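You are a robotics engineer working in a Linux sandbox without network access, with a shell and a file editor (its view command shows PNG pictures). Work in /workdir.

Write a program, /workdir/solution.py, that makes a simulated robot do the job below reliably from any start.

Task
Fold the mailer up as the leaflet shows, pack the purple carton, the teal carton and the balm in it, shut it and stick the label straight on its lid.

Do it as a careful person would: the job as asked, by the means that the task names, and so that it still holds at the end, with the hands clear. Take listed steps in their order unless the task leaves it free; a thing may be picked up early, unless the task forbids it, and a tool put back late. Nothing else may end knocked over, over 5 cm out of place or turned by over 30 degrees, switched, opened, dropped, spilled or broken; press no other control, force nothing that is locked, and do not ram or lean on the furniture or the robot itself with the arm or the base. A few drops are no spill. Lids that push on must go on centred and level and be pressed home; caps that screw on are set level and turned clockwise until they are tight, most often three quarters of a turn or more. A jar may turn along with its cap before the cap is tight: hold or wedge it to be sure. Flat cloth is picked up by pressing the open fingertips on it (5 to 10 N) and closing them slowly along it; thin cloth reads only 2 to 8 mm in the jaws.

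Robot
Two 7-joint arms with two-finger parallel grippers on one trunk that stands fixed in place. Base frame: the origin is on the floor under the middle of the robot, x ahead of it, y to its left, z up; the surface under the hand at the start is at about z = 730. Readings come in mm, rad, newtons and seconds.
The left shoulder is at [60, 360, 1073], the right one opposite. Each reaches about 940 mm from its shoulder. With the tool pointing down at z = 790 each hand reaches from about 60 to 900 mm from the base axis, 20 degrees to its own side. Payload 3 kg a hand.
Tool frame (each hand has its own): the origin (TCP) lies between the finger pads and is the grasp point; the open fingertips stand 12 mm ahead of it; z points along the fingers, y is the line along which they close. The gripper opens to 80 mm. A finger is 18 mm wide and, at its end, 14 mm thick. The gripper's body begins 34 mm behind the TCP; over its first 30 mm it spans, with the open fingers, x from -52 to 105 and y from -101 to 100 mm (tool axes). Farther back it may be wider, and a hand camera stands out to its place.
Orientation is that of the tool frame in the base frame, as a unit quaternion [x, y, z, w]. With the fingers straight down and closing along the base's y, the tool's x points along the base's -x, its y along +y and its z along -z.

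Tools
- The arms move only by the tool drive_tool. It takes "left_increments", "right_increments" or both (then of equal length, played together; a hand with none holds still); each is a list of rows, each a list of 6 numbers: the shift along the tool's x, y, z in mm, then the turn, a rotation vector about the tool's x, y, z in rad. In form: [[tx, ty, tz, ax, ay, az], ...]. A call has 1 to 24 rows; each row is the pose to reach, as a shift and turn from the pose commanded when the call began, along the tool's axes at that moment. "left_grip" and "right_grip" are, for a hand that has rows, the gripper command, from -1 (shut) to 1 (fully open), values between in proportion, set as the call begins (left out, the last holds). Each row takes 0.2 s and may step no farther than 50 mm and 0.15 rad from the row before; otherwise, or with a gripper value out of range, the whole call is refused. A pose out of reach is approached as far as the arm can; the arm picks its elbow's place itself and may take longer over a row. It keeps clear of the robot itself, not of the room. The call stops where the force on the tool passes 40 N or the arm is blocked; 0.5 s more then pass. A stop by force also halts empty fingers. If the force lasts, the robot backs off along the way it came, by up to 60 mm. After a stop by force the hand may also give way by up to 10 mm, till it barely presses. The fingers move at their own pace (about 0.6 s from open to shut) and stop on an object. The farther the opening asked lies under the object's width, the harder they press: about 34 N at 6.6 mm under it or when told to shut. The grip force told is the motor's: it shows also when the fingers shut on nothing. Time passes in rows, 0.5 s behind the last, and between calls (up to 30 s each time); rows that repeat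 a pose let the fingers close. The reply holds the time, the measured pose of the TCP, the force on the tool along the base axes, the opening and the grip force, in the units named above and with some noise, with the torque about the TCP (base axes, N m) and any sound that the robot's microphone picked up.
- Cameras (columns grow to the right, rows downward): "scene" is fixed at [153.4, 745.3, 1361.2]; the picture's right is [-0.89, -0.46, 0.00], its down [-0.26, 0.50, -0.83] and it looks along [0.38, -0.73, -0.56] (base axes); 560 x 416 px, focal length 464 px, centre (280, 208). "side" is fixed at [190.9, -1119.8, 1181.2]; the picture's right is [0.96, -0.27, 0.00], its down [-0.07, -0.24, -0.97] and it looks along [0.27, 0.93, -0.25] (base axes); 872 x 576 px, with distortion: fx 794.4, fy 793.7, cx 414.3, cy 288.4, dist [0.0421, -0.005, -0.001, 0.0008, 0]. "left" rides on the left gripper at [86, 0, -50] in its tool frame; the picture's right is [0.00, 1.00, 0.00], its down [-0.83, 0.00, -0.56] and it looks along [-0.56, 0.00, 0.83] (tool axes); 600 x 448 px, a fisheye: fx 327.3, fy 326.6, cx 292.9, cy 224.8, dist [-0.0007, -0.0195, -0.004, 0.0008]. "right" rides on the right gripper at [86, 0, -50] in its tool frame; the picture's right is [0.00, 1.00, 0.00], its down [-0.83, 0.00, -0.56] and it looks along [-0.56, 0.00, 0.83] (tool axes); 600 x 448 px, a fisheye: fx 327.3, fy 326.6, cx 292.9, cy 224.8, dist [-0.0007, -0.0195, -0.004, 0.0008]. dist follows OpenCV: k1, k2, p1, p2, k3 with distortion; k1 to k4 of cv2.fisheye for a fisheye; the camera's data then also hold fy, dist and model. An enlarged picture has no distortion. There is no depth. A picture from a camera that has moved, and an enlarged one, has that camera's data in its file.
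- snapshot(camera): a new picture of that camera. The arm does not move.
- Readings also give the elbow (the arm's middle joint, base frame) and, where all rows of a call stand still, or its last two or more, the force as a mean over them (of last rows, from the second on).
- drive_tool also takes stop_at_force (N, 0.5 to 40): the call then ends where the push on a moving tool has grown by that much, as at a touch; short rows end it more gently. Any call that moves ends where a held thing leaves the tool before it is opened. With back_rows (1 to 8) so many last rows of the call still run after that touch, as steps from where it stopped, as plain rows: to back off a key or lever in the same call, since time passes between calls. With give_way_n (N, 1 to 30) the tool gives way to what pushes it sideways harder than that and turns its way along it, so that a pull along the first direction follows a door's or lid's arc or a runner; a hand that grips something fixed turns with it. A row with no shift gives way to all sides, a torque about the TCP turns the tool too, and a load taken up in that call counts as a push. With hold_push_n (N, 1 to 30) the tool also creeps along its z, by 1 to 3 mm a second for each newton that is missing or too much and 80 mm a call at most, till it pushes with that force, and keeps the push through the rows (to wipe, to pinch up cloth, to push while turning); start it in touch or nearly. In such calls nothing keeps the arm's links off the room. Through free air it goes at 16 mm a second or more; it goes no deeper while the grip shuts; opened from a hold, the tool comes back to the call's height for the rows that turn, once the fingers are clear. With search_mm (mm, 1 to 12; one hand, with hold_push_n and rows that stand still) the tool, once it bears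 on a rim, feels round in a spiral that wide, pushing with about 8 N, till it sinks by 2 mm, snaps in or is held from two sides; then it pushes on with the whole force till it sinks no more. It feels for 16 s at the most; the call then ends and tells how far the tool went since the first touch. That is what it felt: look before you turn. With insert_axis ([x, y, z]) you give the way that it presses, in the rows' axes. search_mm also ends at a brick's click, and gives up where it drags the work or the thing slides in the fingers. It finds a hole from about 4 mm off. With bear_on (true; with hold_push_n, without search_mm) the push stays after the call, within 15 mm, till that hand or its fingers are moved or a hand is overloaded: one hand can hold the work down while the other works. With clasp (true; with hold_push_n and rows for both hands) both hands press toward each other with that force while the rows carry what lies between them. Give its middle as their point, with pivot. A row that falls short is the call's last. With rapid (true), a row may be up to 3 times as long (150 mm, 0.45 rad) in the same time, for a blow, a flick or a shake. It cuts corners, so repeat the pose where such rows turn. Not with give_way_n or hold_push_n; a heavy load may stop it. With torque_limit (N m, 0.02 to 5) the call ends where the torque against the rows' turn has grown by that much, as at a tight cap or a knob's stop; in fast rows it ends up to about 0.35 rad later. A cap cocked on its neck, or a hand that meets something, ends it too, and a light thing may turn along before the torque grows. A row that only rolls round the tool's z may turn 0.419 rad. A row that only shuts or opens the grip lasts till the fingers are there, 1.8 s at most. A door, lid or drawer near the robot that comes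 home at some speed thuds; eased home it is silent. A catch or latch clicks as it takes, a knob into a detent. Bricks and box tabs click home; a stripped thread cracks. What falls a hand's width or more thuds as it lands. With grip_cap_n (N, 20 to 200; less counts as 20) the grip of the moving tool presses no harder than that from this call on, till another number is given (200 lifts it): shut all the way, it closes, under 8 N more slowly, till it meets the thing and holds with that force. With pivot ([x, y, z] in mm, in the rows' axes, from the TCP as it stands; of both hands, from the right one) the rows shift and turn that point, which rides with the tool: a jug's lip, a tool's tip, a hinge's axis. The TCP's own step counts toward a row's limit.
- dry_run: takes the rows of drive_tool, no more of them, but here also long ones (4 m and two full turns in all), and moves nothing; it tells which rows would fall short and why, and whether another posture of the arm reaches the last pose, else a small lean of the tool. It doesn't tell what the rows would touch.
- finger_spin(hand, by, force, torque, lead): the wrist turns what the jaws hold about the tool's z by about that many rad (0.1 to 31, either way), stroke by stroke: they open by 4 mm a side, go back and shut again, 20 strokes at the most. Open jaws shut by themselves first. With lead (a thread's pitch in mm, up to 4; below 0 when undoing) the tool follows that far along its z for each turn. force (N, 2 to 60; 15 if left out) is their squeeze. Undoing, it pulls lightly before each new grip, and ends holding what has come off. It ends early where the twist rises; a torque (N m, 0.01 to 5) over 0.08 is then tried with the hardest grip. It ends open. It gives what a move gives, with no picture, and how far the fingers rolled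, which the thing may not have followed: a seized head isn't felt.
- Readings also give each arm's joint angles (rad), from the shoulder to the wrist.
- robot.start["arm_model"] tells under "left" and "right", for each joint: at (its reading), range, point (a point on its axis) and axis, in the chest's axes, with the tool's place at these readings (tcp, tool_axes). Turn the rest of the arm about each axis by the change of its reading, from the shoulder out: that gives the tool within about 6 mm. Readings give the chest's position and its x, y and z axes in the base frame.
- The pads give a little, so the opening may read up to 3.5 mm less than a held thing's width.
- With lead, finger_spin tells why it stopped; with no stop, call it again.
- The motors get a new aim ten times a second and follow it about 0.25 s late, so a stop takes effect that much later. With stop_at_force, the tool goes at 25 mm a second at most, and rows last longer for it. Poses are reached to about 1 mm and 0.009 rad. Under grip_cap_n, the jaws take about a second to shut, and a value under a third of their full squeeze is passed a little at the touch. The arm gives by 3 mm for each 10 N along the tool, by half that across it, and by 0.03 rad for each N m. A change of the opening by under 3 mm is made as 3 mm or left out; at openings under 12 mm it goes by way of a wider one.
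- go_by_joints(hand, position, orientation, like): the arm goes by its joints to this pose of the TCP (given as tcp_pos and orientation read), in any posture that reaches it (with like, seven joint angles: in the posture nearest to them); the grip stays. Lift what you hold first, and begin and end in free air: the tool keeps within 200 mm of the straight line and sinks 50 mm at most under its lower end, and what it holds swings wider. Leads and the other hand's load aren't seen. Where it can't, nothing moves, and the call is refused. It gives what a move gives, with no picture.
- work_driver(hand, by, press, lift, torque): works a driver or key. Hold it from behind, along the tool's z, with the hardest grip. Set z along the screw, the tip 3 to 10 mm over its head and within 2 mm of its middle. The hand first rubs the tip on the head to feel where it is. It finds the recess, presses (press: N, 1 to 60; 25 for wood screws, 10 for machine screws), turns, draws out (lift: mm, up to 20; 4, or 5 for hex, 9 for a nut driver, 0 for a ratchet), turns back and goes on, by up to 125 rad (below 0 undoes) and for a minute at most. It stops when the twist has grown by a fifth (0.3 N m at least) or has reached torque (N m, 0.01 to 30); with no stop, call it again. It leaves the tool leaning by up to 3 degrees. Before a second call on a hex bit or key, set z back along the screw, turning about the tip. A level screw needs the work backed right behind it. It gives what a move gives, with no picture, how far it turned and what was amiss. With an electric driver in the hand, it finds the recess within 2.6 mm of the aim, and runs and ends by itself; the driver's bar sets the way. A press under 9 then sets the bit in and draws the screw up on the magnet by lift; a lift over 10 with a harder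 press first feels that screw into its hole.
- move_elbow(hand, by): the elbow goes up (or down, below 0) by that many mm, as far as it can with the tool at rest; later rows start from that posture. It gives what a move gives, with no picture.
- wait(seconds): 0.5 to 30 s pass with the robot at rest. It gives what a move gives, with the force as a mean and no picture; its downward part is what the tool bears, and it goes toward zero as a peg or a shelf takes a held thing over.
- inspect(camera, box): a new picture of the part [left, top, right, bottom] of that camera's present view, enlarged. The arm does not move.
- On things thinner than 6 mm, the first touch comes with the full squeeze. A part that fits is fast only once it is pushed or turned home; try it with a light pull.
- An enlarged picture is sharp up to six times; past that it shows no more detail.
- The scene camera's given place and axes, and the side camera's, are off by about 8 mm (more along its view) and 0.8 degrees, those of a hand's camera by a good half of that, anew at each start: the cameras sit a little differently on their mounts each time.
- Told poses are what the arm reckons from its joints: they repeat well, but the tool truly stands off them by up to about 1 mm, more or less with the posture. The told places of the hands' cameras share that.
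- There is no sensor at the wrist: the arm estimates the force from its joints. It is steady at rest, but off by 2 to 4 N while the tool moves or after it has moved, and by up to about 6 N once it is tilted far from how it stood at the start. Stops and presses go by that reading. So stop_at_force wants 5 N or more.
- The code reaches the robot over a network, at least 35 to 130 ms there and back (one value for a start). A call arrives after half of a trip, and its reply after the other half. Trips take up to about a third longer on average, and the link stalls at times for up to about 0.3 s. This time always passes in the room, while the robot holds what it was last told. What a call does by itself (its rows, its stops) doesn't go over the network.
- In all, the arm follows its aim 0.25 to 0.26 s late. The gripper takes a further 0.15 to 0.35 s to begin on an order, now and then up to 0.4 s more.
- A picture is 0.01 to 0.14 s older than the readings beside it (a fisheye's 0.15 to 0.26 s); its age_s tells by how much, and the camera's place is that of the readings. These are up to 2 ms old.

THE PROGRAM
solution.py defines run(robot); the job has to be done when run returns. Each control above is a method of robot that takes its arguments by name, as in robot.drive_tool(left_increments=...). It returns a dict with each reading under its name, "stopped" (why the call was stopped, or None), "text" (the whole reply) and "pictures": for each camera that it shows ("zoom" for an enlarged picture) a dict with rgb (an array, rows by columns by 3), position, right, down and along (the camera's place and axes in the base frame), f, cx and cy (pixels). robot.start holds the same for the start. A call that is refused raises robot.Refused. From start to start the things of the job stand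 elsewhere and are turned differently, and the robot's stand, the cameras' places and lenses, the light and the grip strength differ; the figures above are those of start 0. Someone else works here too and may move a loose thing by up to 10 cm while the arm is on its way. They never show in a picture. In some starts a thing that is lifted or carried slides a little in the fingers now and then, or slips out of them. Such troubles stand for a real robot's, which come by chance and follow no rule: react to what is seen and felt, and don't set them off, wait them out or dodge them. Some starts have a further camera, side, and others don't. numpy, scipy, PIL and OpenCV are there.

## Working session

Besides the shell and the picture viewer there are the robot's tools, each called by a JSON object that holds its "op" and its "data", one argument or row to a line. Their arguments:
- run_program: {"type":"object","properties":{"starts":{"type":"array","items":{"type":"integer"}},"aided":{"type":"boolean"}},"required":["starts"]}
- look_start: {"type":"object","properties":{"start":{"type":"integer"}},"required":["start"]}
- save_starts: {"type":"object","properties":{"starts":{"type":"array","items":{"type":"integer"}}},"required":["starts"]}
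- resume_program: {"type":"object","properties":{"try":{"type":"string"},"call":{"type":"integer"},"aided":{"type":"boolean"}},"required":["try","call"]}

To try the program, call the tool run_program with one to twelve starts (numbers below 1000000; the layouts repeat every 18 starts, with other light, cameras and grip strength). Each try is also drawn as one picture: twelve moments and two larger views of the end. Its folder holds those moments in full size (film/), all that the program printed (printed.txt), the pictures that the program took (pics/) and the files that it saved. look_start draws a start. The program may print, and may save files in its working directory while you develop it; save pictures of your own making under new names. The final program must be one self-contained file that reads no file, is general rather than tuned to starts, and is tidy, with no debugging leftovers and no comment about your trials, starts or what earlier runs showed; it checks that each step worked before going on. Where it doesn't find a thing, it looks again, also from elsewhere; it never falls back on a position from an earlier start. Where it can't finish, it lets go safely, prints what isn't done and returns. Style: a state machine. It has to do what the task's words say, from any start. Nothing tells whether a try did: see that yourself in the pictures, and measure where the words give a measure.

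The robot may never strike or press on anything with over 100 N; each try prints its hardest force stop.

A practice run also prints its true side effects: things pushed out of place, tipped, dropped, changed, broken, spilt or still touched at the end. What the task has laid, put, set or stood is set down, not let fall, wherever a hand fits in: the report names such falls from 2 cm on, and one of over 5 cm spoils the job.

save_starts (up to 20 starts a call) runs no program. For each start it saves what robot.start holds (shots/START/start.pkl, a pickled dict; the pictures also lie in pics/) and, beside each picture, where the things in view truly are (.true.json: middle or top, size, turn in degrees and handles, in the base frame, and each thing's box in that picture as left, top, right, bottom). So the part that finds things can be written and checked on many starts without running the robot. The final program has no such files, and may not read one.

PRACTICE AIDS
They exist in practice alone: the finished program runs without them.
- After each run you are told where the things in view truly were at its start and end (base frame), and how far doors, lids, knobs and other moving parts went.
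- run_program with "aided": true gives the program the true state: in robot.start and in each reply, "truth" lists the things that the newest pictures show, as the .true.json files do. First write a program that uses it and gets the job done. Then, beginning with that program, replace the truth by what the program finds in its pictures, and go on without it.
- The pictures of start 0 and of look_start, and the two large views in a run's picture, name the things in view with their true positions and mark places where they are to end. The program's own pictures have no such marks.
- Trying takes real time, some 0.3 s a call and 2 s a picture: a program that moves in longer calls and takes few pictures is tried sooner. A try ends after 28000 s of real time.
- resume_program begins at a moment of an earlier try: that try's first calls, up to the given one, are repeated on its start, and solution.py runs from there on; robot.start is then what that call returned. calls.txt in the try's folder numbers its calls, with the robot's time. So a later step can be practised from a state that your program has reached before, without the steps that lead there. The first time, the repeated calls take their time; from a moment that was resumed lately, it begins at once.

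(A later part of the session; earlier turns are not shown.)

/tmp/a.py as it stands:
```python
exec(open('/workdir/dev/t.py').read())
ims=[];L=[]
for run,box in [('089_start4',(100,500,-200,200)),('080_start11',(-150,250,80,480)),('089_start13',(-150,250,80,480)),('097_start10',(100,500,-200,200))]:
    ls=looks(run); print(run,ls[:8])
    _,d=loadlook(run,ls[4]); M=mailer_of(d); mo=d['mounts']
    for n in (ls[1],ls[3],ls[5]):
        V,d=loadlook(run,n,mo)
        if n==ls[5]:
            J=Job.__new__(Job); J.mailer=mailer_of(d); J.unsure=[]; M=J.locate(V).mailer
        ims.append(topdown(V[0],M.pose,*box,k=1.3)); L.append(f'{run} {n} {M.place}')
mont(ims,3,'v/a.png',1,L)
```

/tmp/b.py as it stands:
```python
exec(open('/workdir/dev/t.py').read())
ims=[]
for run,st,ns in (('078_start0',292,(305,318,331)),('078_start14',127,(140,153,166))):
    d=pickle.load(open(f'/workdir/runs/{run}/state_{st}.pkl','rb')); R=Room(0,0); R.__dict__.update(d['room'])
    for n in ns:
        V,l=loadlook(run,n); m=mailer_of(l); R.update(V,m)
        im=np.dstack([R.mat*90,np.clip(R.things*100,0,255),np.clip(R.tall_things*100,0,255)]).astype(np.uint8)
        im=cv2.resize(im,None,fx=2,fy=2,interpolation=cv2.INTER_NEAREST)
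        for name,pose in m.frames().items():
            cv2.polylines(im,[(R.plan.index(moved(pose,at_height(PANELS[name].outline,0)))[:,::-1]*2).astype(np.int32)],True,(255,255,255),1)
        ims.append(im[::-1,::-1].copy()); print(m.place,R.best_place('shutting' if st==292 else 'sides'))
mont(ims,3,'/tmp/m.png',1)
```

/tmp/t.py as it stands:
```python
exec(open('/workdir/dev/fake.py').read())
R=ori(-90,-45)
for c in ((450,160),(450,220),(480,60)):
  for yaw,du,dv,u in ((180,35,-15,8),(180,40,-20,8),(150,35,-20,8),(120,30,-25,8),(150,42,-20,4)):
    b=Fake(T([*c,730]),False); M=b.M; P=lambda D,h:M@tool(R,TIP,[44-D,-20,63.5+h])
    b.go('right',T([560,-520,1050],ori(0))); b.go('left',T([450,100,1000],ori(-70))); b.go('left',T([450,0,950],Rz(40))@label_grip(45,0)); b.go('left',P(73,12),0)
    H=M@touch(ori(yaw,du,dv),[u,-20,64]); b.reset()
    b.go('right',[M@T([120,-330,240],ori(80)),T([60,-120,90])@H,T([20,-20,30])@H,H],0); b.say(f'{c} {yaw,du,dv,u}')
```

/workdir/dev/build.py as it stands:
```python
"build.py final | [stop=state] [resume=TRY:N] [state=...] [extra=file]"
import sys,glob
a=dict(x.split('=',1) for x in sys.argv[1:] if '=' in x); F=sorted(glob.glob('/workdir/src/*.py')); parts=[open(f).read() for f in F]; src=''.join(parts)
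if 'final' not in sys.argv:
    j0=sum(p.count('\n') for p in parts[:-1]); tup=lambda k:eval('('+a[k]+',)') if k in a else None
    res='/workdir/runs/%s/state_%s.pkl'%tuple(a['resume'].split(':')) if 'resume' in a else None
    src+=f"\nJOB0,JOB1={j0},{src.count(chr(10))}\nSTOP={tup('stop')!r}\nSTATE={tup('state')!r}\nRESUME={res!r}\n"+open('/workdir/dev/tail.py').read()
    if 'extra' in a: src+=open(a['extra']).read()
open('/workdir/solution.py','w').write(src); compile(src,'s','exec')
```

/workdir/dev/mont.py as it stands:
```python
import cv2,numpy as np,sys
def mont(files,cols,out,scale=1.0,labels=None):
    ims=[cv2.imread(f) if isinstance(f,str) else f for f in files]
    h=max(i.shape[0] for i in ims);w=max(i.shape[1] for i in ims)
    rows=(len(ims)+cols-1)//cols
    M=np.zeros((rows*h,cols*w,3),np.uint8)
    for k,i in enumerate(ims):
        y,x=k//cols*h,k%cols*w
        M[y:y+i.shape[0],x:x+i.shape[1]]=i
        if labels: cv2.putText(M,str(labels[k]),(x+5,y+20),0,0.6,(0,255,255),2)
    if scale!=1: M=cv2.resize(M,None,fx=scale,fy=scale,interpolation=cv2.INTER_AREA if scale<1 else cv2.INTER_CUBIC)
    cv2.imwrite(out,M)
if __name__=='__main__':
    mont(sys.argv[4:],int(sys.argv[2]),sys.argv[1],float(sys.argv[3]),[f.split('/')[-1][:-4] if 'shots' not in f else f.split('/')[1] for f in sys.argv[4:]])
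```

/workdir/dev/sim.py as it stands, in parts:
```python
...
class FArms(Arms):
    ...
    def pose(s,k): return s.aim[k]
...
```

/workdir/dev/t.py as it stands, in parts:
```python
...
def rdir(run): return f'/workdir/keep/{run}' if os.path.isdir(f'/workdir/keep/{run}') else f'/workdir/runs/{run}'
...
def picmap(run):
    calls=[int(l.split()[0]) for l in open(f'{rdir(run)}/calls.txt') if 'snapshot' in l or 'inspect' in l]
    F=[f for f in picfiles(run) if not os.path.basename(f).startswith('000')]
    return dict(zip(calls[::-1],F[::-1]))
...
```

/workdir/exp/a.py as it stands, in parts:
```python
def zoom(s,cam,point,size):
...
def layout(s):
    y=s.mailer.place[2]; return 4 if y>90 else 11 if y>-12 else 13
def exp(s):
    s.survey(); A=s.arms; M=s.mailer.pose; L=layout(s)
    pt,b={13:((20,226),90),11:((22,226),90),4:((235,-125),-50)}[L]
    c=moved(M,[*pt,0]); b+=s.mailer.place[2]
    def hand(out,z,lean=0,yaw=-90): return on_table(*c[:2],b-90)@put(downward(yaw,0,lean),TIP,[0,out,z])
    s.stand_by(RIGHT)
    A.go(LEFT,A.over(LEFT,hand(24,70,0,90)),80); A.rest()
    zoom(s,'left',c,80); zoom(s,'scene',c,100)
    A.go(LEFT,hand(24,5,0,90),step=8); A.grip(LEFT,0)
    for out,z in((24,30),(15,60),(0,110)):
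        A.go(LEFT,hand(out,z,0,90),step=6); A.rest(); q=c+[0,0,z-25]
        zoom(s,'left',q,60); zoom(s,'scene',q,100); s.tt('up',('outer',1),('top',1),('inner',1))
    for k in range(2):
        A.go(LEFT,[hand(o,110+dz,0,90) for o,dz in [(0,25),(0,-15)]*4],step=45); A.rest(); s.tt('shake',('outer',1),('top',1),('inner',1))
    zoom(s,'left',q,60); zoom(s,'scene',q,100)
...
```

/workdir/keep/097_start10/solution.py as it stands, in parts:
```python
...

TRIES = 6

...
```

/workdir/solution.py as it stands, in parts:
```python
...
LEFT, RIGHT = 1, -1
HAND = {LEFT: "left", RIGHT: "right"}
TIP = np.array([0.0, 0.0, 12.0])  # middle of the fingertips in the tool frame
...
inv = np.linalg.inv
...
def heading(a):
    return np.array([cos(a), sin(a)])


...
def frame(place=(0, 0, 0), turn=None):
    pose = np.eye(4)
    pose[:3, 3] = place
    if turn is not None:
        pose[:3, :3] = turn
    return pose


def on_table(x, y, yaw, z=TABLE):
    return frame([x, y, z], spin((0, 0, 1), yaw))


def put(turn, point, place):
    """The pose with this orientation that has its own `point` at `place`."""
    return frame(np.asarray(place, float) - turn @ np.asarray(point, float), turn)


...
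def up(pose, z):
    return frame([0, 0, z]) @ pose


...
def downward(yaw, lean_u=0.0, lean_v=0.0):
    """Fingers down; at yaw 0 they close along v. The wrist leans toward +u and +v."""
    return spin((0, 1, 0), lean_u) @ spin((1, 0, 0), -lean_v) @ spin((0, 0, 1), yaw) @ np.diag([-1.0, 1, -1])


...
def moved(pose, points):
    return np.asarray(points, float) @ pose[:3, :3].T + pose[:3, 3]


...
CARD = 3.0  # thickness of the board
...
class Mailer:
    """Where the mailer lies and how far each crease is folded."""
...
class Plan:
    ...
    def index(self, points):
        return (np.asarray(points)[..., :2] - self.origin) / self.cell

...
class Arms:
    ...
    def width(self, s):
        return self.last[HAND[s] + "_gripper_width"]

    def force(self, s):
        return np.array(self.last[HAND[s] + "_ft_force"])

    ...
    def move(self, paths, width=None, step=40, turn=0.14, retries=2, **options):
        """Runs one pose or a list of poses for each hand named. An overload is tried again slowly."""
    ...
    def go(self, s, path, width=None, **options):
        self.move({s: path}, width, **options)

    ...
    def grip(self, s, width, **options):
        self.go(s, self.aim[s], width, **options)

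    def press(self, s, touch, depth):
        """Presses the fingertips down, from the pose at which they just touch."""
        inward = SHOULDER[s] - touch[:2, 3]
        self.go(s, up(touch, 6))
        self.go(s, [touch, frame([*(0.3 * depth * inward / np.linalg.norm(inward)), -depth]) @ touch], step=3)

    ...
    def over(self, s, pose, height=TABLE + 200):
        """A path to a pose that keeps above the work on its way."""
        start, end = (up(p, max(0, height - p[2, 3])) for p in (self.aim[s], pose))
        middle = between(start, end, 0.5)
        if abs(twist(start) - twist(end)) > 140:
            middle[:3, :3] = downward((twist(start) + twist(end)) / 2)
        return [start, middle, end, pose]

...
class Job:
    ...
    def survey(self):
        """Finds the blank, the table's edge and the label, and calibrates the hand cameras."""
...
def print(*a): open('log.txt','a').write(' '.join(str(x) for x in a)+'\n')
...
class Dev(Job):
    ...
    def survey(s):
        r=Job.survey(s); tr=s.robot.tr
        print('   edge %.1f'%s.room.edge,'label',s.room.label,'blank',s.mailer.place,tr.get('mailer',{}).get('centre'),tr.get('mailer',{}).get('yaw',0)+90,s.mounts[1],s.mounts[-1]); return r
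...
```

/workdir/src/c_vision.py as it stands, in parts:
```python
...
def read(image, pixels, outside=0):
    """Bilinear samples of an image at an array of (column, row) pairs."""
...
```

{"op": "run_program", "data": {
  "starts": [4,11,13],
  "aided": true
}}

```text
start 4: the program ran to its end; ended at 45 s after 58 calls; force stops 0; side effects: mani towel is still touched; picture: runs/098_start4/film.png
truly, at the start (base frame, mm): mailer middle [452.0, 220.0, 732.0], turned 18.0 degrees; purple carton middle [682.0, -126.0, 749.0], turned -138.0 degrees; mailer inside top [450.0, 223.0, 733.0], turned 18.0 degrees; teal carton middle [646.0, -82.0, 749.0], turned -140.0 degrees; balm middle [610.0, -39.0, 747.0], turned -143.0 degrees; label middle [395.0, -142.0, 805.0], turned -112.0 degrees; label feeder middle [430.0, -157.0, 767.0], turned -112.0 degrees; swatch stick middle [524.0, -318.0, 748.0], turned 89.0 degrees; swatch stick middle [558.0, -318.0, 748.0], turned 90.0 degrees; swatch stick middle [592.0, -318.0, 748.0], turned 91.0 degrees; mailer back wall middle [423.0, 308.0, 732.0], turned to 0.7 degrees (shut 90.0, open 0.0); goods board middle [646.0, -82.0, 733.0], turned -140.0 degrees; swatch stick middle [629.0, -318.0, 748.0], turned 89.0 degrees; mailer right outer wall middle [575.0, 259.0, 732.0], turned to -0.3 degrees (shut 90.0, open 0.0); mailer front wall middle [480.0, 131.0, 732.0], turned to -0.0 degrees (shut 90.0, open 0.0); stick rest middle [610.0, -320.0, 737.0], turned -90.0 degrees
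truly, at the end (base frame, mm): mailer middle [446.0, 213.0, 752.0], turned 19.0 degrees; purple carton middle [682.0, -126.0, 749.0], turned -138.0 degrees; mailer inside top [444.0, 217.0, 754.0], turned 19.0 degrees; teal carton middle [646.0, -82.0, 749.0], turned -140.0 degrees; balm middle [610.0, -39.0, 747.0], turned -143.0 degrees; label middle [395.0, -142.0, 805.0], turned -112.0 degrees; mailer right lid wing middle [490.0, 422.0, 782.0], turned to 1.6 degrees (shut 90.0, open 0.0); pink towel middle [525.0, 523.0, 766.0], its own corners [[561.0, 627.0, 733.0], [461.0, 545.0, 733.0], [413.0, 508.0, 786.0], [680.0, 520.0, 734.0]], 28% lying open; mailer tuck flap middle [358.0, 469.0, 785.0], turned to -0.1 degrees (shut 90.0, open 0.0); mailer lid middle [386.0, 387.0, 774.0], turned to 0.8 degrees (shut 90.0, open 0.0); mailer right back ear middle [532.0, 338.0, 771.0], turned to -0.0 degrees (shut 90.0, open 0.0); mailer back wall middle [416.0, 301.0, 762.0], turned to 0.8 degrees (shut 90.0, open 0.0); mailer right outer wall middle [569.0, 255.0, 761.0], turned to -0.3 degrees (shut 90.0, open 0.0); mailer right wall top middle [602.0, 266.0, 763.0], turned to -0.0 degrees (shut 90.0, open 0.0); mailer right inner wall middle [634.0, 276.0, 765.0], turned to -0.0 degrees (shut 90.0, open 0.0); mailer left lid wing middle [281.0, 352.0, 766.0], turned to -0.0 degrees (shut 90.0, open 0.0)
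truly, parts that move: mailer back wall turns from 90 (shut) to 0 (open) degrees: 0.7 at the start, 0.7 to 0.8 on the way, 0.8 at the end; mailer right outer wall turns from 90 (shut) to 0 (open) degrees: -0.3 at the start, -0.3 to -0.3 on the way, -0.3 at the end; mailer front wall turns from 90 (shut) to 0 (open) degrees: -0 at the start, -0 to -0 on the way, -0 at the end; mailer left back ear turns from 90 (shut) to 0 (open) degrees: 0 at the start, 0 to 0 on the way, 0 at the end; mailer lid turns from 90 (shut) to 0 (open) degrees: 1.2 at the start, 0.8 to 1.2 on the way, 0.8 at the end; mailer left outer wall turns from 90 (shut) to 0 (open) degrees: 0.2 at the start, 0.2 to 0.2 on the way, 0.2 at the end; mailer left lid wing turns from 90 (shut) to 0 (open) degrees: -0 at the start, -0 to -0 on the way, -0 at the end; mailer left wall top turns from 90 (shut) to 0 (open) degrees: -0 at the start, -0 to -0 on the way, -0 at the end

start 11: the program ran to its end; ended at 50 s after 58 calls; force stops 0; side effects: mani towel was pushed out of place; mani towel is still touched; picture: runs/098_start11/film.png
truly, at the start (base frame, mm): mailer middle [455.0, 212.0, 732.0], turned -98.0 degrees; purple carton middle [692.0, -166.0, 749.0], turned -89.0 degrees; mailer inside top [459.0, 212.0, 733.0], turned -98.0 degrees; teal carton middle [635.0, -164.0, 749.0], turned -91.0 degrees; balm middle [579.0, -163.0, 747.0], turned -94.0 degrees; label middle [354.0, -224.0, 805.0], turned -71.0 degrees; label feeder middle [389.0, -211.0, 767.0], turned -71.0 degrees; swatch stick middle [524.0, -368.0, 748.0], turned 89.0 degrees; swatch stick middle [558.0, -368.0, 748.0], turned 90.0 degrees; swatch stick middle [592.0, -368.0, 748.0],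 turned 91.0 degrees; goods board middle [635.0, -164.0, 733.0], turned -91.0 degrees; swatch stick middle [629.0, -368.0, 748.0], turned 89.0 degrees; stick rest middle [610.0, -370.0, 737.0], turned -90.0 degrees; swatch stick middle [663.0, -368.0, 748.0], turned 90.0 degrees; mailer back wall middle [547.0, 200.0, 732.0], turned to -0.2 degrees (shut 90.0, open 0.0); swatch stick middle [697.0, -368.0, 748.0], turned 91.0 degrees
truly, at the end (base frame, mm): mailer middle [446.0, 195.0, 754.0], turned -100.0 degrees; purple carton middle [692.0, -166.0, 749.0], turned -89.0 degrees; mailer inside top [450.0, 194.0, 755.0], turned -100.0 degrees; teal carton middle [635.0, -164.0, 749.0], turned -91.0 degrees; balm middle [579.0, -163.0, 747.0], turned -94.0 degrees; label middle [354.0, -224.0, 805.0], turned -71.0 degrees; pink towel middle [509.0, 455.0, 784.0], its own corners [[581.0, 486.0, 733.0], [473.0, 475.0, 734.0], [409.0, 404.0, 795.0], [583.0, 408.0, 733.0]], 21% lying open; mailer left inner wall middle [480.0, 387.0, 793.0], turned to 1.8 degrees (shut 90.0, open 0.0); mailer left wall top middle [474.0, 355.0, 783.0], turned to 2.1 degrees (shut 90.0, open 0.0); mailer left outer wall middle [468.0, 321.0, 775.0], turned to 4.4 degrees (shut 90.0, open 0.0); mailer left back ear middle [557.0, 298.0, 771.0], turned to -0.0 degrees (shut 90.0, open 0.0); mailer left front ear middle [377.0, 331.0, 772.0], turned to -0.0 degrees (shut 90.0, open 0.0); mailer left lid wing middle [648.0, 270.0, 768.0], turned to -0.0 degrees (shut 90.0, open 0.0); mailer back wall middle [537.0, 179.0, 753.0], turned to -0.7 degrees (shut 90.0, open 0.0); mailer front wall middle [354.0, 211.0, 754.0], turned to 0.3 degrees (shut 90.0, open 0.0); mailer lid middle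 [627.0, 163.0, 752.0], turned to 0.0 degrees (shut 90.0, open 0.0)
truly, parts that move: mailer back wall turns from 90 (shut) to 0 (open) degrees: -0.2 at the start, -1 to -0.2 on the way, -0.7 at the end; mailer front wall turns from 90 (shut) to 0 (open) degrees: 0 at the start, 0 to 0.3 on the way, 0.3 at the end; mailer left front ear turns from 90 (shut) to 0 (open) degrees: -0 at the start, -0 to -0 on the way, -0 at the end; mailer left outer wall turns from 90 (shut) to 0 (open) degrees: 1.4 at the start, 0.2 to 4.4 on the way, 4.4 at the end; mailer right inner wall turns from 90 (shut) to 0 (open) degrees: 0.1 at the start, 0.1 to 0.1 on the way, 0.1 at the end; mailer left wall top turns from 90 (shut) to 0 (open) degrees: 1.5 at the start, -1.5 to 2.1 on the way, 2.1 at the end; mailer left inner wall turns from 90 (shut) to 0 (open) degrees: 1.3 at the start, -1.7 to 1.8 on the way, 1.8 at the end; mailer right wall top turns from 90 (shut) to 0 (open) degrees: 0.1 at the start, 0.1 to 0.1 on the way, 0.1 at the end

start 13: the program ran to its end; ended at 47 s after 58 calls; force stops 0; side effects: mani towel was pushed out of place; mani towel is still touched; picture: runs/098_start13/film.png
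truly, at the start (base frame, mm): mailer middle [452.0, 232.0, 732.0], turned -106.0 degrees; purple carton middle [698.0, -30.0, 749.0], turned -73.0 degrees; mailer inside top [455.0, 231.0, 733.0], turned -106.0 degrees; teal carton middle [643.0, -45.0, 749.0], turned -75.0 degrees; balm middle [589.0, -60.0, 747.0], turned -78.0 degrees; label middle [372.0, -163.0, 805.0], turned -82.0 degrees; goods board middle [643.0, -45.0, 733.0], turned -75.0 degrees; label feeder middle [410.0, -158.0, 767.0], turned -82.0 degrees; swatch stick middle [608.0, -318.0, 748.0], turned 90.0 degrees; swatch stick middle [574.0, -318.0, 748.0], turned 89.0 degrees; swatch stick middle [642.0, -318.0, 748.0], turned 91.0 degrees; swatch stick middle [679.0, -318.0, 748.0], turned 89.0 degrees; mailer back wall middle [541.0, 206.0, 732.0], turned to -0.1 degrees (shut 90.0, open 0.0); mailer left outer wall middle [488.0, 357.0, 732.0], turned to 1.0 degrees (shut 90.0, open 0.0); mailer front wall middle [362.0, 258.0, 732.0], turned to -0.0 degrees (shut 90.0, open 0.0); swatch stick middle [713.0, -318.0, 748.0], turned 90.0 degrees
truly, at the end (base frame, mm): mailer middle [444.0, 213.0, 761.0], turned -105.0 degrees; purple carton middle [698.0, -30.0, 749.0], turned -73.0 degrees; mailer inside top [448.0, 212.0, 762.0], turned -105.0 degrees; teal carton middle [643.0, -45.0, 749.0], turned -75.0 degrees; balm middle [589.0, -60.0, 747.0], turned -78.0 degrees; label middle [372.0, -163.0, 805.0], turned -82.0 degrees; mailer left inner wall middle [495.0, 400.0, 803.0], turned to 1.7 degrees (shut 90.0, open 0.0); mailer left wall top middle [487.0, 369.0, 793.0], turned to 2.0 degrees (shut 90.0, open 0.0); pink towel middle [563.0, 508.0, 765.0], its own corners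 [[612.0, 625.0, 733.0], [512.0, 535.0, 734.0], [496.0, 460.0, 742.0], [721.0, 488.0, 734.0]], 32% lying open; mailer left outer wall middle [478.0, 336.0, 785.0], turned to 4.0 degrees (shut 90.0, open 0.0); mailer left back ear middle [564.0, 306.0, 779.0], turned to -0.0 degrees (shut 90.0, open 0.0); mailer left front ear middle [387.0, 353.0, 784.0], turned to 0.0 degrees (shut 90.0, open 0.0); mailer left lid wing middle [652.0, 270.0, 774.0], turned to 0.0 degrees (shut 90.0, open 0.0); mailer back wall middle [534.0, 189.0, 758.0], turned to -0.1 degrees (shut 90.0, open 0.0); mailer front wall middle [354.0, 237.0, 763.0], turned to 0.0 degrees (shut 90.0, open 0.0); mailer lid middle [622.0, 165.0, 756.0], turned to 0.0 degrees (shut 90.0, open 0.0)
truly, parts that move: mailer back wall turns from 90 (shut) to 0 (open) degrees: -0.1 at the start, -0.1 to -0.1 on the way, -0.1 at the end; mailer left outer wall turns from 90 (shut) to 0 (open) degrees: 1 at the start, 0.7 to 4.2 on the way, 4 at the end; mailer front wall turns from 90 (shut) to 0 (open) degrees: -0 at the start, -0 to -0 on the way, 0 at the end; mailer left front ear turns from 90 (shut) to 0 (open) degrees: -0 at the start, -0 to -0 on the way, 0 at the end; mailer right inner wall turns from 90 (shut) to 0 (open) degrees: -0 at the start, -0 to -0 on the way, -0 at the end; mailer left wall top turns from 90 (shut) to 0 (open) degrees: 1.3 at the start, 1 to 2 on the way, 2 at the end; mailer right front ear turns from 90 (shut) to 0 (open) degrees: 0.1 at the start, 0.1 to 0.1 on the way, 0.1 at the end; mailer right outer wall turns from 90 (shut) to 0 (open) degrees: 0.2 at the start, 0.2 to 0.2 on the way, 0.2 at the end
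```

```bash
cd /workdir && cat runs/098_start13/log.txt | cut -c1-200; cat > dev/zooms.py <<'E'
"zooms.py RUN... [cN] [kF]: montage of all zooms"
exec(open('/workdir/dev/t.py').read())
ims=[];L=[];cols=4;w=480;only=None
for run in sys.argv[1:]:
    if run[0]=='c': cols=int(run[1:]); continue
    if run[0]=='w': w=int(run[1:]); continue
    run,_,pick=run.partition(':'); P=picmap(run)
    Z=[l.split() for l in open(rdir(run)+'/log.txt') if l.startswith('   zoom')]
    for i,z in enumerate(Z):
        if pick and str(i) not in pick.split(','): continue
        ims.append(cv2.imread(P[int(z[2])])); L.append(f'{run} {z[1]} {z[2]}')
ims=[cv2.resize(i,(w,w*3//4),interpolation=cv2.INTER_AREA) for i in ims]
mont(ims,cols,'v/a.png',1,L)
E
python dev/zooms.py 098_start13:0,2,3,6,7,9 098_start11:0,2,3,6,7,9 c3 w600
```

```text
[0 0s/0] exp
   edge 297.3 label [374.1 -162.4 7.5] blank [452.6 231.3 -16.1] [452.0, 232.0, 732.0] -16.0 [-5.0 -3.2 1.9 0.1 -0.0 -0.0] [0.7 -1.5 4.6 0.4 0.6 -0.6]
   zoom left 21
   zoom scene 23
   zoom left 29
   zoom scene 31
   up 32 [-1.6 -3.9 4.0] yaw -15.0 tilt 1 lo=2.8 lt=1.0 li=1.0 [-1  0  0] [-1  0  1] 25.3
   zoom left 36
   zoom scene 38
   up 39 [-0.9 -9.9 16.0] yaw -15.0 tilt 5 lo=3.2 lt=1.3 li=1.1 [-2  0  1] [-1  0  1] 25.4
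   zoom left 43
   zoom scene 45
   up 46 [-1.6 -18.4 43.0] yaw -15.0 tilt 12 lo=3.3 lt=1.3 li=1.1 [-3  2 -1] [-1  0  0] 25.7
   shake 49 [-2.0 -20.6 31.0] yaw -15.0 tilt 10 lo=4.2 lt=2.0 li=1.7 [0 0 0] [-1  0  0] 25.6
   shake 52 [-3.2 -19.9 31.0] yaw -15.0 tilt 10 lo=4.0 lt=2.0 li=1.7 [0 2 0] [0 0 0] 26.0
   zoom left 54
   zoom scene 56
   towel [] [[563.0, 508.0, 765.0]]
END [58 47s/164]
```

View /workdir/v/a.png

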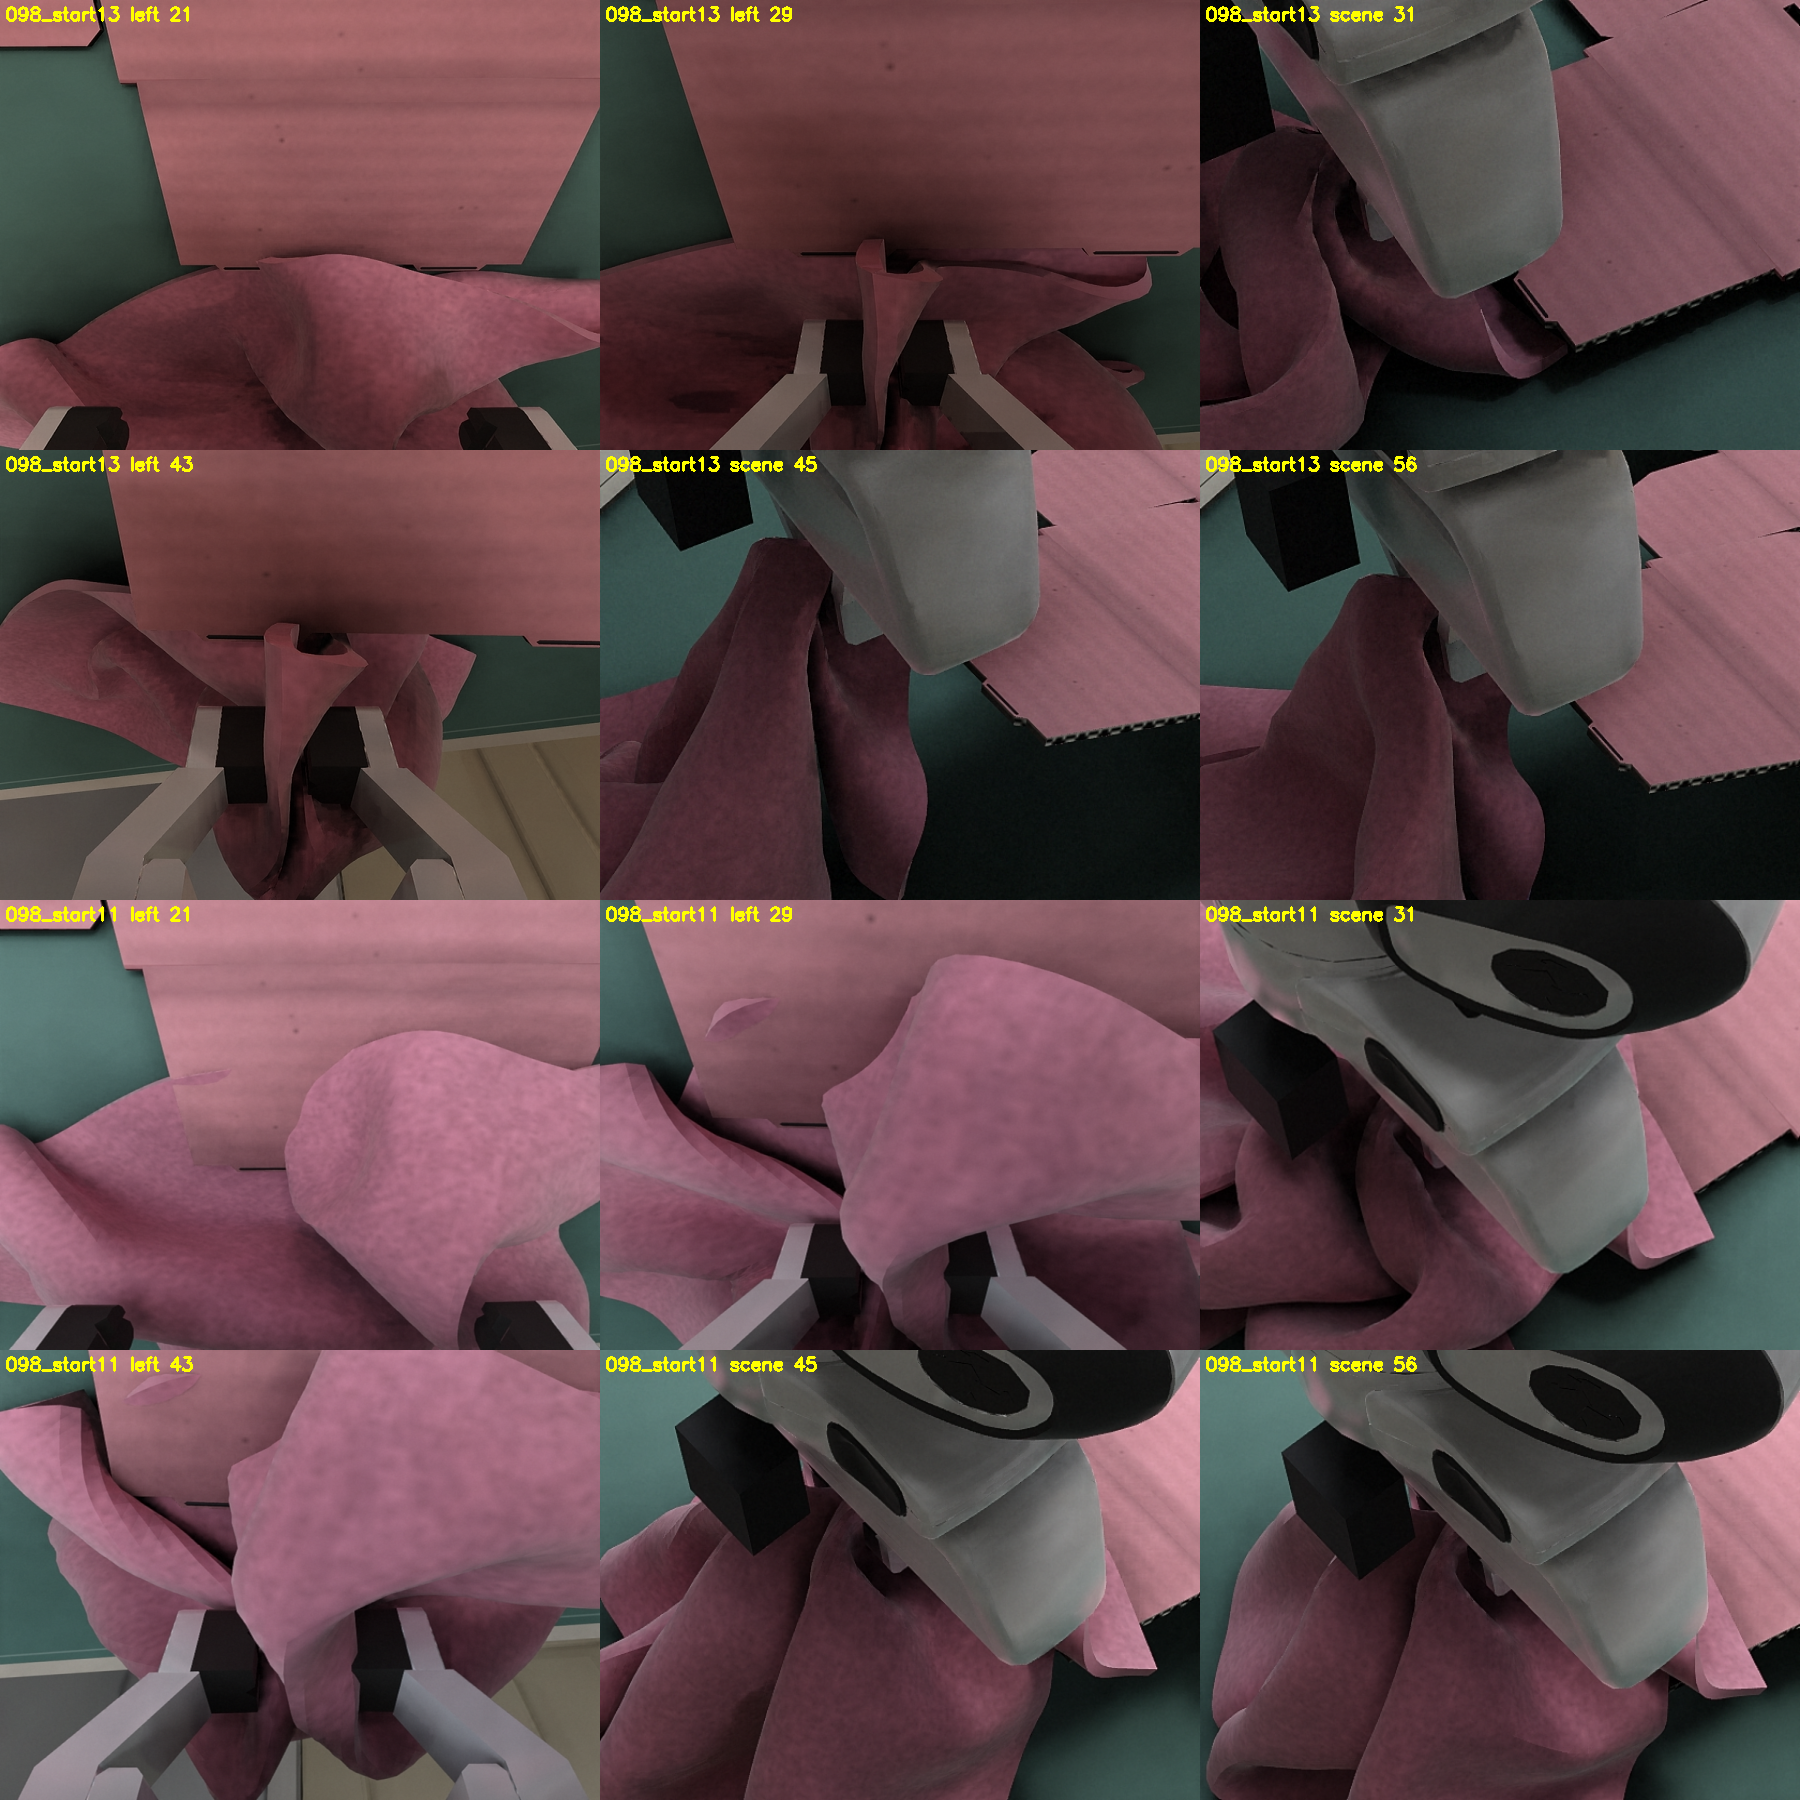

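```bash
cd /workdir && python - <<'E'
s=open('exp/a.py').read(); open('exp/common.py','w').write(s[:s.index('def exp(s)')]+'''
def tw(s,tag):
    s.robot.snapshot(camera='scene'); tr=s.robot.tr; I=inv(s.M0); t=tr['mailer']
    print('  ',tag,s.robot.n,'mailer',moved(I,t['centre']),t['yaw']+90,t['tilt'],'towel',tr.get('pink towel',{}).get('centre'),*[(I[:3,:3]@s.arms.force(h)).astype(int) for h in HAND],'w',s.arms.width(LEFT),s.arms.last['left_wrist_torque'],'%.0f'%(time.time()-_T0))
''')
E
cat exp/common.py - > exp/b.py <<'E'
def exp(s):
    s.survey(); A=s.arms; M=s.M0=s.mailer.pose; L=layout(s); tw(s,'start')
    pt,b={13:((20,230),90),11:((28,230),90),4:((240,-120),-25)}[L]
    c=moved(M,[*pt,0]); b+=s.mailer.place[2]
    def hand(out,z,yaw): return on_table(*c[:2],b-90)@put(downward(yaw),TIP,[0,out,z])
    hold=hand(-250,CARD,90)
    A.move({LEFT:A.over(LEFT,hand(18,70,90)),RIGHT:A.over(RIGHT,up(hold,60))},80)
    A.go(LEFT,hand(18,5,90),step=8); A.grip(LEFT,0); A.go(LEFT,hand(18,7,90))
    A.press(RIGHT,hold,6); tw(s,'pinched')
    for yaws in((45,0),(-50,-100),(-30,40,90),(150,210),(150,90)):
        A.go(LEFT,[hand(18,7,y) for y in yaws],turn=0.1,retries=3); tw(s,f'twist {yaws[-1]}')
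        if yaws[-1] in(-100,90,210): zoom(s,'left',hand(18,7,0)[:3,3]-[0,0,12],60)
    A.go(LEFT,hand(18,40,90),step=4); tw(s,'lift');  zoom(s,'left',c+[0,0,20],60)
Dev.exp=exp
E
python dev/build.py state="'exp'" extra=exp/b.py && sed -i 's/^TRIES = 6/TRIES = 1/' solution.py && echo ok
```

```text
ok
```

{"op": "run_program", "data": {
  "starts": [11,13],
  "aided": true
}}

```text
start 11: the program ran to its end; ended at 76 s after 56 calls; force stops 4, the hardest at 40 N; side effects: mani towel is still touched; picture: runs/099_start11/film.png
truly, at the start (base frame, mm): mailer middle [455.0, 212.0, 732.0], turned -98.0 degrees; purple carton middle [692.0, -166.0, 749.0], turned -89.0 degrees; mailer inside top [459.0, 212.0, 733.0], turned -98.0 degrees; teal carton middle [635.0, -164.0, 749.0], turned -91.0 degrees; balm middle [579.0, -163.0, 747.0], turned -94.0 degrees; label middle [354.0, -224.0, 805.0], turned -71.0 degrees; label feeder middle [389.0, -211.0, 767.0], turned -71.0 degrees; swatch stick middle [524.0, -368.0, 748.0], turned 89.0 degrees; swatch stick middle [558.0, -368.0, 748.0], turned 90.0 degrees; swatch stick middle [592.0, -368.0, 748.0], turned 91.0 degrees; goods board middle [635.0, -164.0, 733.0], turned -91.0 degrees; swatch stick middle [629.0, -368.0, 748.0], turned 89.0 degrees; stick rest middle [610.0, -370.0, 737.0], turned -90.0 degrees; swatch stick middle [663.0, -368.0, 748.0], turned 90.0 degrees; mailer back wall middle [547.0, 200.0, 732.0], turned to -0.2 degrees (shut 90.0, open 0.0); swatch stick middle [697.0, -368.0, 748.0], turned 91.0 degrees
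truly, at the end (base frame, mm): mailer middle [460.0, 174.0, 733.0], turned -99.0 degrees; purple carton middle [692.0, -166.0, 749.0], turned -89.0 degrees; mailer inside top [464.0, 174.0, 734.0], turned -99.0 degrees; teal carton middle [635.0, -164.0, 749.0], turned -91.0 degrees; balm middle [579.0, -163.0, 747.0], turned -94.0 degrees; label middle [354.0, -224.0, 805.0], turned -71.0 degrees; pink towel middle [505.0, 467.0, 747.0], its own corners [[569.0, 609.0, 734.0], [418.0, 456.0, 733.0], [429.0, 385.0, 760.0], [642.0, 405.0, 733.0]], 33% lying open; mailer left inner wall middle [491.0, 370.0, 744.0], turned to 2.4 degrees (shut 90.0, open 0.0); mailer left wall top middle [486.0, 337.0, 738.0], turned to 2.6 degrees (shut 90.0, open 0.0); mailer left outer wall middle [480.0, 303.0, 736.0], turned to 3.3 degrees (shut 90.0, open 0.0); mailer left front ear middle [389.0, 309.0, 734.0], turned to 0.0 degrees (shut 90.0, open 0.0); mailer left back ear middle [570.0, 281.0, 734.0], turned to 0.1 degrees (shut 90.0, open 0.0); mailer left lid wing middle [661.0, 255.0, 734.0], turned to 0.1 degrees (shut 90.0, open 0.0); mailer front wall middle [369.0, 189.0, 733.0], turned to 0.2 degrees (shut 90.0, open 0.0); mailer back wall middle [552.0, 160.0, 733.0], turned to -0.1 degrees (shut 90.0, open 0.0); fan stand middle [575.0, -585.0, 762.0], turned -90.0 degrees
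truly, parts that move: mailer back wall turns from 90 (shut) to 0 (open) degrees: -0.2 at the start, -0.9 to -0 on the way, -0.1 at the end; mailer front wall turns from 90 (shut) to 0 (open) degrees: 0 at the start, 0 to 0.3 on the way, 0.2 at the end; mailer left front ear turns from 90 (shut) to 0 (open) degrees: -0 at the start, -0 to 0.1 on the way, 0 at the end; mailer left outer wall turns from 90 (shut) to 0 (open) degrees: 1.4 at the start, 0.3 to 5.5 on the way, 3.3 at the end; mailer right inner wall turns from 90 (shut) to 0 (open) degrees: 0.1 at the start, 0.1 to 0.1 on the way, 0.1 at the end; mailer left wall top turns from 90 (shut) to 0 (open) degrees: 1.5 at the start, -2.7 to 3.8 on the way, 2.6 at the end; mailer left inner wall turns from 90 (shut) to 0 (open) degrees: 1.3 at the start, -3.9 to 3.4 on the way, 2.4 at the end; mailer right wall top turns from 90 (shut) to 0 (open) degrees: 0.1 at the start, 0 to 0.1 on the way, 0 at the end

start 13: the program ran to its end; ended at 61 s after 48 calls; force stops 1, the hardest at 50 N; side effects: mani towel is still touched; picture: runs/099_start13/film.png
truly, at the start (base frame, mm): mailer middle [452.0, 232.0, 732.0], turned -106.0 degrees; purple carton middle [698.0, -30.0, 749.0], turned -73.0 degrees; mailer inside top [455.0, 231.0, 733.0], turned -106.0 degrees; teal carton middle [643.0, -45.0, 749.0], turned -75.0 degrees; balm middle [589.0, -60.0, 747.0], turned -78.0 degrees; label middle [372.0, -163.0, 805.0], turned -82.0 degrees; goods board middle [643.0, -45.0, 733.0], turned -75.0 degrees; label feeder middle [410.0, -158.0, 767.0], turned -82.0 degrees; swatch stick middle [608.0, -318.0, 748.0], turned 90.0 degrees; swatch stick middle [574.0, -318.0, 748.0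], turned 89.0 degrees; swatch stick middle [642.0, -318.0, 748.0], turned 91.0 degrees; swatch stick middle [679.0, -318.0, 748.0], turned 89.0 degrees; mailer back wall middle [541.0, 206.0, 732.0], turned to -0.1 degrees (shut 90.0, open 0.0); mailer left outer wall middle [488.0, 357.0, 732.0], turned to 1.0 degrees (shut 90.0, open 0.0); mailer front wall middle [362.0, 258.0, 732.0], turned to -0.0 degrees (shut 90.0, open 0.0); swatch stick middle [713.0, -318.0, 748.0], turned 90.0 degrees
truly, at the end (base frame, mm): mailer middle [458.0, 223.0, 732.0], turned -109.0 degrees; purple carton middle [698.0, -30.0, 749.0], turned -73.0 degrees; mailer inside top [462.0, 221.0, 733.0], turned -109.0 degrees; teal carton middle [643.0, -45.0, 749.0], turned -75.0 degrees; balm middle [589.0, -60.0, 747.0], turned -78.0 degrees; label middle [372.0, -163.0, 805.0], turned -82.0 degrees; mailer left inner wall middle [524.0, 411.0, 732.0], turned to -0.0 degrees (shut 90.0, open 0.0); pink towel middle [565.0, 503.0, 746.0], its own corners [[632.0, 606.0, 733.0], [541.0, 580.0, 734.0], [443.0, 466.0, 733.0], [688.0, 374.0, 733.0]], 38% lying open; mailer left wall top middle [513.0, 378.0, 732.0], turned to -0.0 degrees (shut 90.0, open 0.0); mailer left outer wall middle [501.0, 345.0, 732.0], turned to 0.0 degrees (shut 90.0, open 0.0); mailer left front ear middle [412.0, 369.0, 732.0], turned to 0.3 degrees (shut 90.0, open 0.0); mailer left back ear middle [585.0, 308.0, 732.0], turned to 0.0 degrees (shut 90.0, open 0.0); mailer left lid wing middle [669.0, 265.0, 732.0], turned to 0.0 degrees (shut 90.0, open 0.0); mailer front wall middle [370.0, 253.0, 732.0], turned to 0.1 degrees (shut 90.0, open 0.0); mailer back wall middle [546.0, 192.0, 732.0], turned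 to -0.0 degrees (shut 90.0, open 0.0); mailer lid middle [632.0, 162.0, 732.0], turned to 0.0 degrees (shut 90.0, open 0.0)
truly, parts that move: mailer back wall turns from 90 (shut) to 0 (open) degrees: -0.1 at the start, -0.1 to -0 on the way, -0 at the end; mailer left outer wall turns from 90 (shut) to 0 (open) degrees: 1 at the start, -0 to 1.2 on the way, 0 at the end; mailer front wall turns from 90 (shut) to 0 (open) degrees: -0 at the start, -0 to 0.1 on the way, 0.1 at the end; mailer left front ear turns from 90 (shut) to 0 (open) degrees: -0 at the start, -0 to 0.4 on the way, 0.3 at the end; mailer right inner wall turns from 90 (shut) to 0 (open) degrees: -0 at the start, -0 to -0 on the way, -0 at the end; mailer left wall top turns from 90 (shut) to 0 (open) degrees: 1.3 at the start, -0 to 1.3 on the way, -0 at the end; mailer right front ear turns from 90 (shut) to 0 (open) degrees: 0.1 at the start, 0.1 to 0.5 on the way, 0.5 at the end; mailer right outer wall turns from 90 (shut) to 0 (open) degrees: 0.2 at the start, 0 to 0.2 on the way, 0 at the end
```

```bash
cd /workdir && cat > dev/x.sh <<'E'
for d in /workdir/runs/$1*; do echo == $d; grep -v '^   zoom\|^   edge\|^\[' $d/log.txt | sed 's/the force on the tool passed its limit at/F/; s/ (the readings.*//; s/, approached as far as the arm can//; s/; the commanded pose.*//; s/\.0\b//g' | cut -c1-${2:-200}; done
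E
sh dev/x.sh 099; python dev/zooms.py 099_start13 099_start11 c5 w400
```

```text
== /workdir/runs/099_start11
   start 17 mailer [1 -0.7 2] -8 0 towel [509, 485, 753] [ 0 -1  0] [0 0 1] w 79.9 [0.02, -0.03, -0.12] 22
   pinched 24 mailer [-2.1 -8.2 1] -10 0 towel [518, 487, 747] [ 0  0 15] [-1  0  9] w 14.4 [-0.11, 0.1, 0.03] 102
   twist 0 26 mailer [-3.3 -6.4 1] -10 0 towel [534, 487, 748] [-3 -4 16] [-1  0  8] w 8.6 [0.41, -0.47, 0.34] 146
   ! 27  0 stopped in row 18 (right hand): F 40 N
   twist -100 30 mailer [-23.6 2 1] -14 0 towel [547, 472, 749] [ 6 -2 28] [-4  0 11] w 8.3 [-0.33, -0.48, 0.63] 236
   ! 34  0 stopped in row 10 (right hand): F 40 N
   twist 90 38 mailer [-17.3 -7.2 1] -16 0 towel [527, 475, 747] [-4  3 18] [ 3  0 10] w 5.4 [0.19, -0.05, -0.22] 351
   ! 41  0 stopped in row 15 (right hand): F 40 N
   ! 44  0 left hand out of reach: row 4 (row 4: joint 7 at its end (1 is at the shoulder); short by 0 mm and 0.07 rad)
   shot 46
exp: a pose is out of reach
   ! 48 release 46 left hand out of reach: row 1 (row 1: the arm would meet the other arm; short by 12 mm and 0 rad)
   ! 49 release 48 left hand out of reach: row 1
   ! 50 release 49 stopped (right hand): F 40 N
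   ! 52 release 46 right hand out of reach: row 2 (row 2: the arm would meet the other arm; short by 7 mm and 0 rad)
   ! 53 release 48 right hand out of reach: row 1
Not done: exp, and the steps after it.
   towel [] [[505, 467, 747]]
END [56 76s/537]
== /workdir/runs/099_start13
   start 17 mailer [-1.2 0.4 2] -16 0 towel [558, 535, 753] [-3  0  0] [0 0 2] w 80.1 [-0.01, -0.27, 0] 21
   pinched 24 mailer [7.5 -4.4 1] -20 0 towel [567, 530, 751] [-1  0  7] [-2 -3 13] w 6.7 [-0.04, -0.27, -0.1] 67
   twist 0 26 mailer [7.5 -4.4 1] -20 0 towel [587, 524, 751] [-1  0  5] [-2 -3 13] w 5.6 [-0.01, 0.07, 0.05] 96
   twist -100 28 mailer [7.5 -4.4 1] -20 0 towel [598, 472, 753] [0 2 8] [-2 -2 12] w 5 [0, -0.15, 0.16] 138
   twist 90 33 mailer [7.5 -4.4 1] -20 0 towel [592, 495, 749] [-1  2  6] [-2 -2 13] w 5 [-0.04, -0.05, -0.19] 225
   ! 36  0 left hand out of reach: row 21 (row 21: joint 7 at its end (1 is at the shoulder); short by 0 mm and 0.14 rad)
   shot 38
exp: a pose is out of reach
   ! 40 release 46 left hand out of reach: row 1 (row 1: the arm would meet the other arm; short by 21 mm and 0 rad)
   ! 41 release 48 left hand out of reach: row 1
   ! 42 release 49 stopped (left hand): F 50 N
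   ! 44 release 46 right hand out of reach: row 4 (row 4: the arm would meet the other arm; short by 26 mm and 0 rad)
   ! 45 release 48 right hand out of reach: row 1
Not done: exp, and the steps after it.
   towel [] [[565, 503, 746]]
END [48 60s/341]
```

View /workdir/v/a.png

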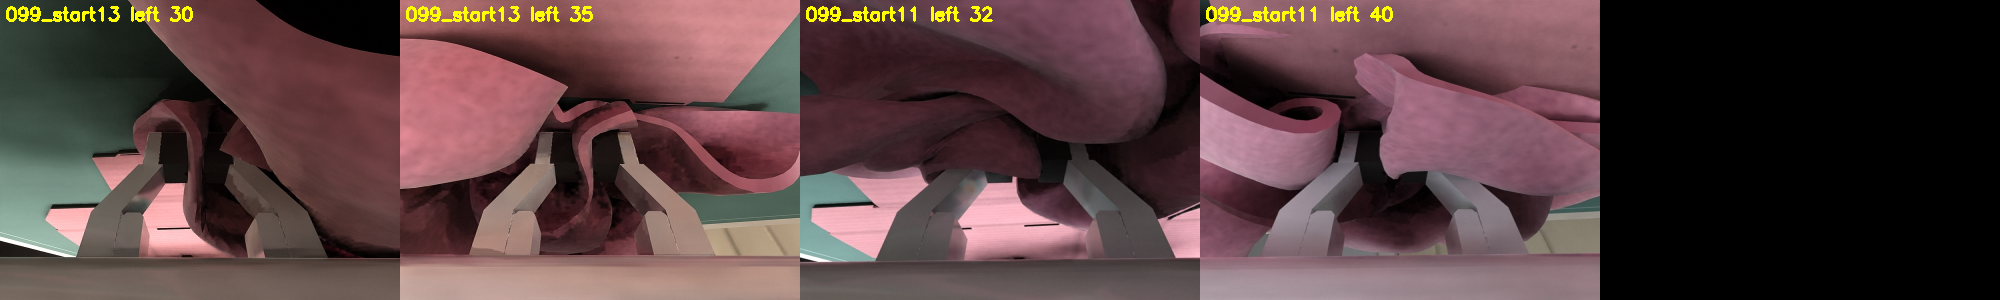

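```bash
cd /workdir && cat exp/common.py - > exp/c.py <<'E'
def exp(s):
    A=s.arms; s.mailer=Mailer(454.2,212.6,-7.6); M=s.M0=s.mailer.pose; tw(s,'start')
    A.go(RIGHT,up(A.aim[RIGHT],-5),step=3)
    A.go(LEFT,up(A.aim[LEFT],10),step=4); P=A.aim[LEFT]; tw(s,'raised')
    for k in range(1,8):
        A.go(LEFT,frame([*(10*heading(75)),0])@A.aim[LEFT],step=1.5,stop_at_force=10); tw(s,f'pull {k}')
        if k in(2,4,7) or A.last['stopped']: zoom(s,'left',A.pose(LEFT)[:3,3]-[0,25,20],70)
        if A.last['stopped']: break
Dev.exp=exp
E
python dev/build.py state="'exp'" extra=exp/c.py && sed -i 's/^TRIES = 6/TRIES = 1/' solution.py && echo ok
```

```text
ok
```

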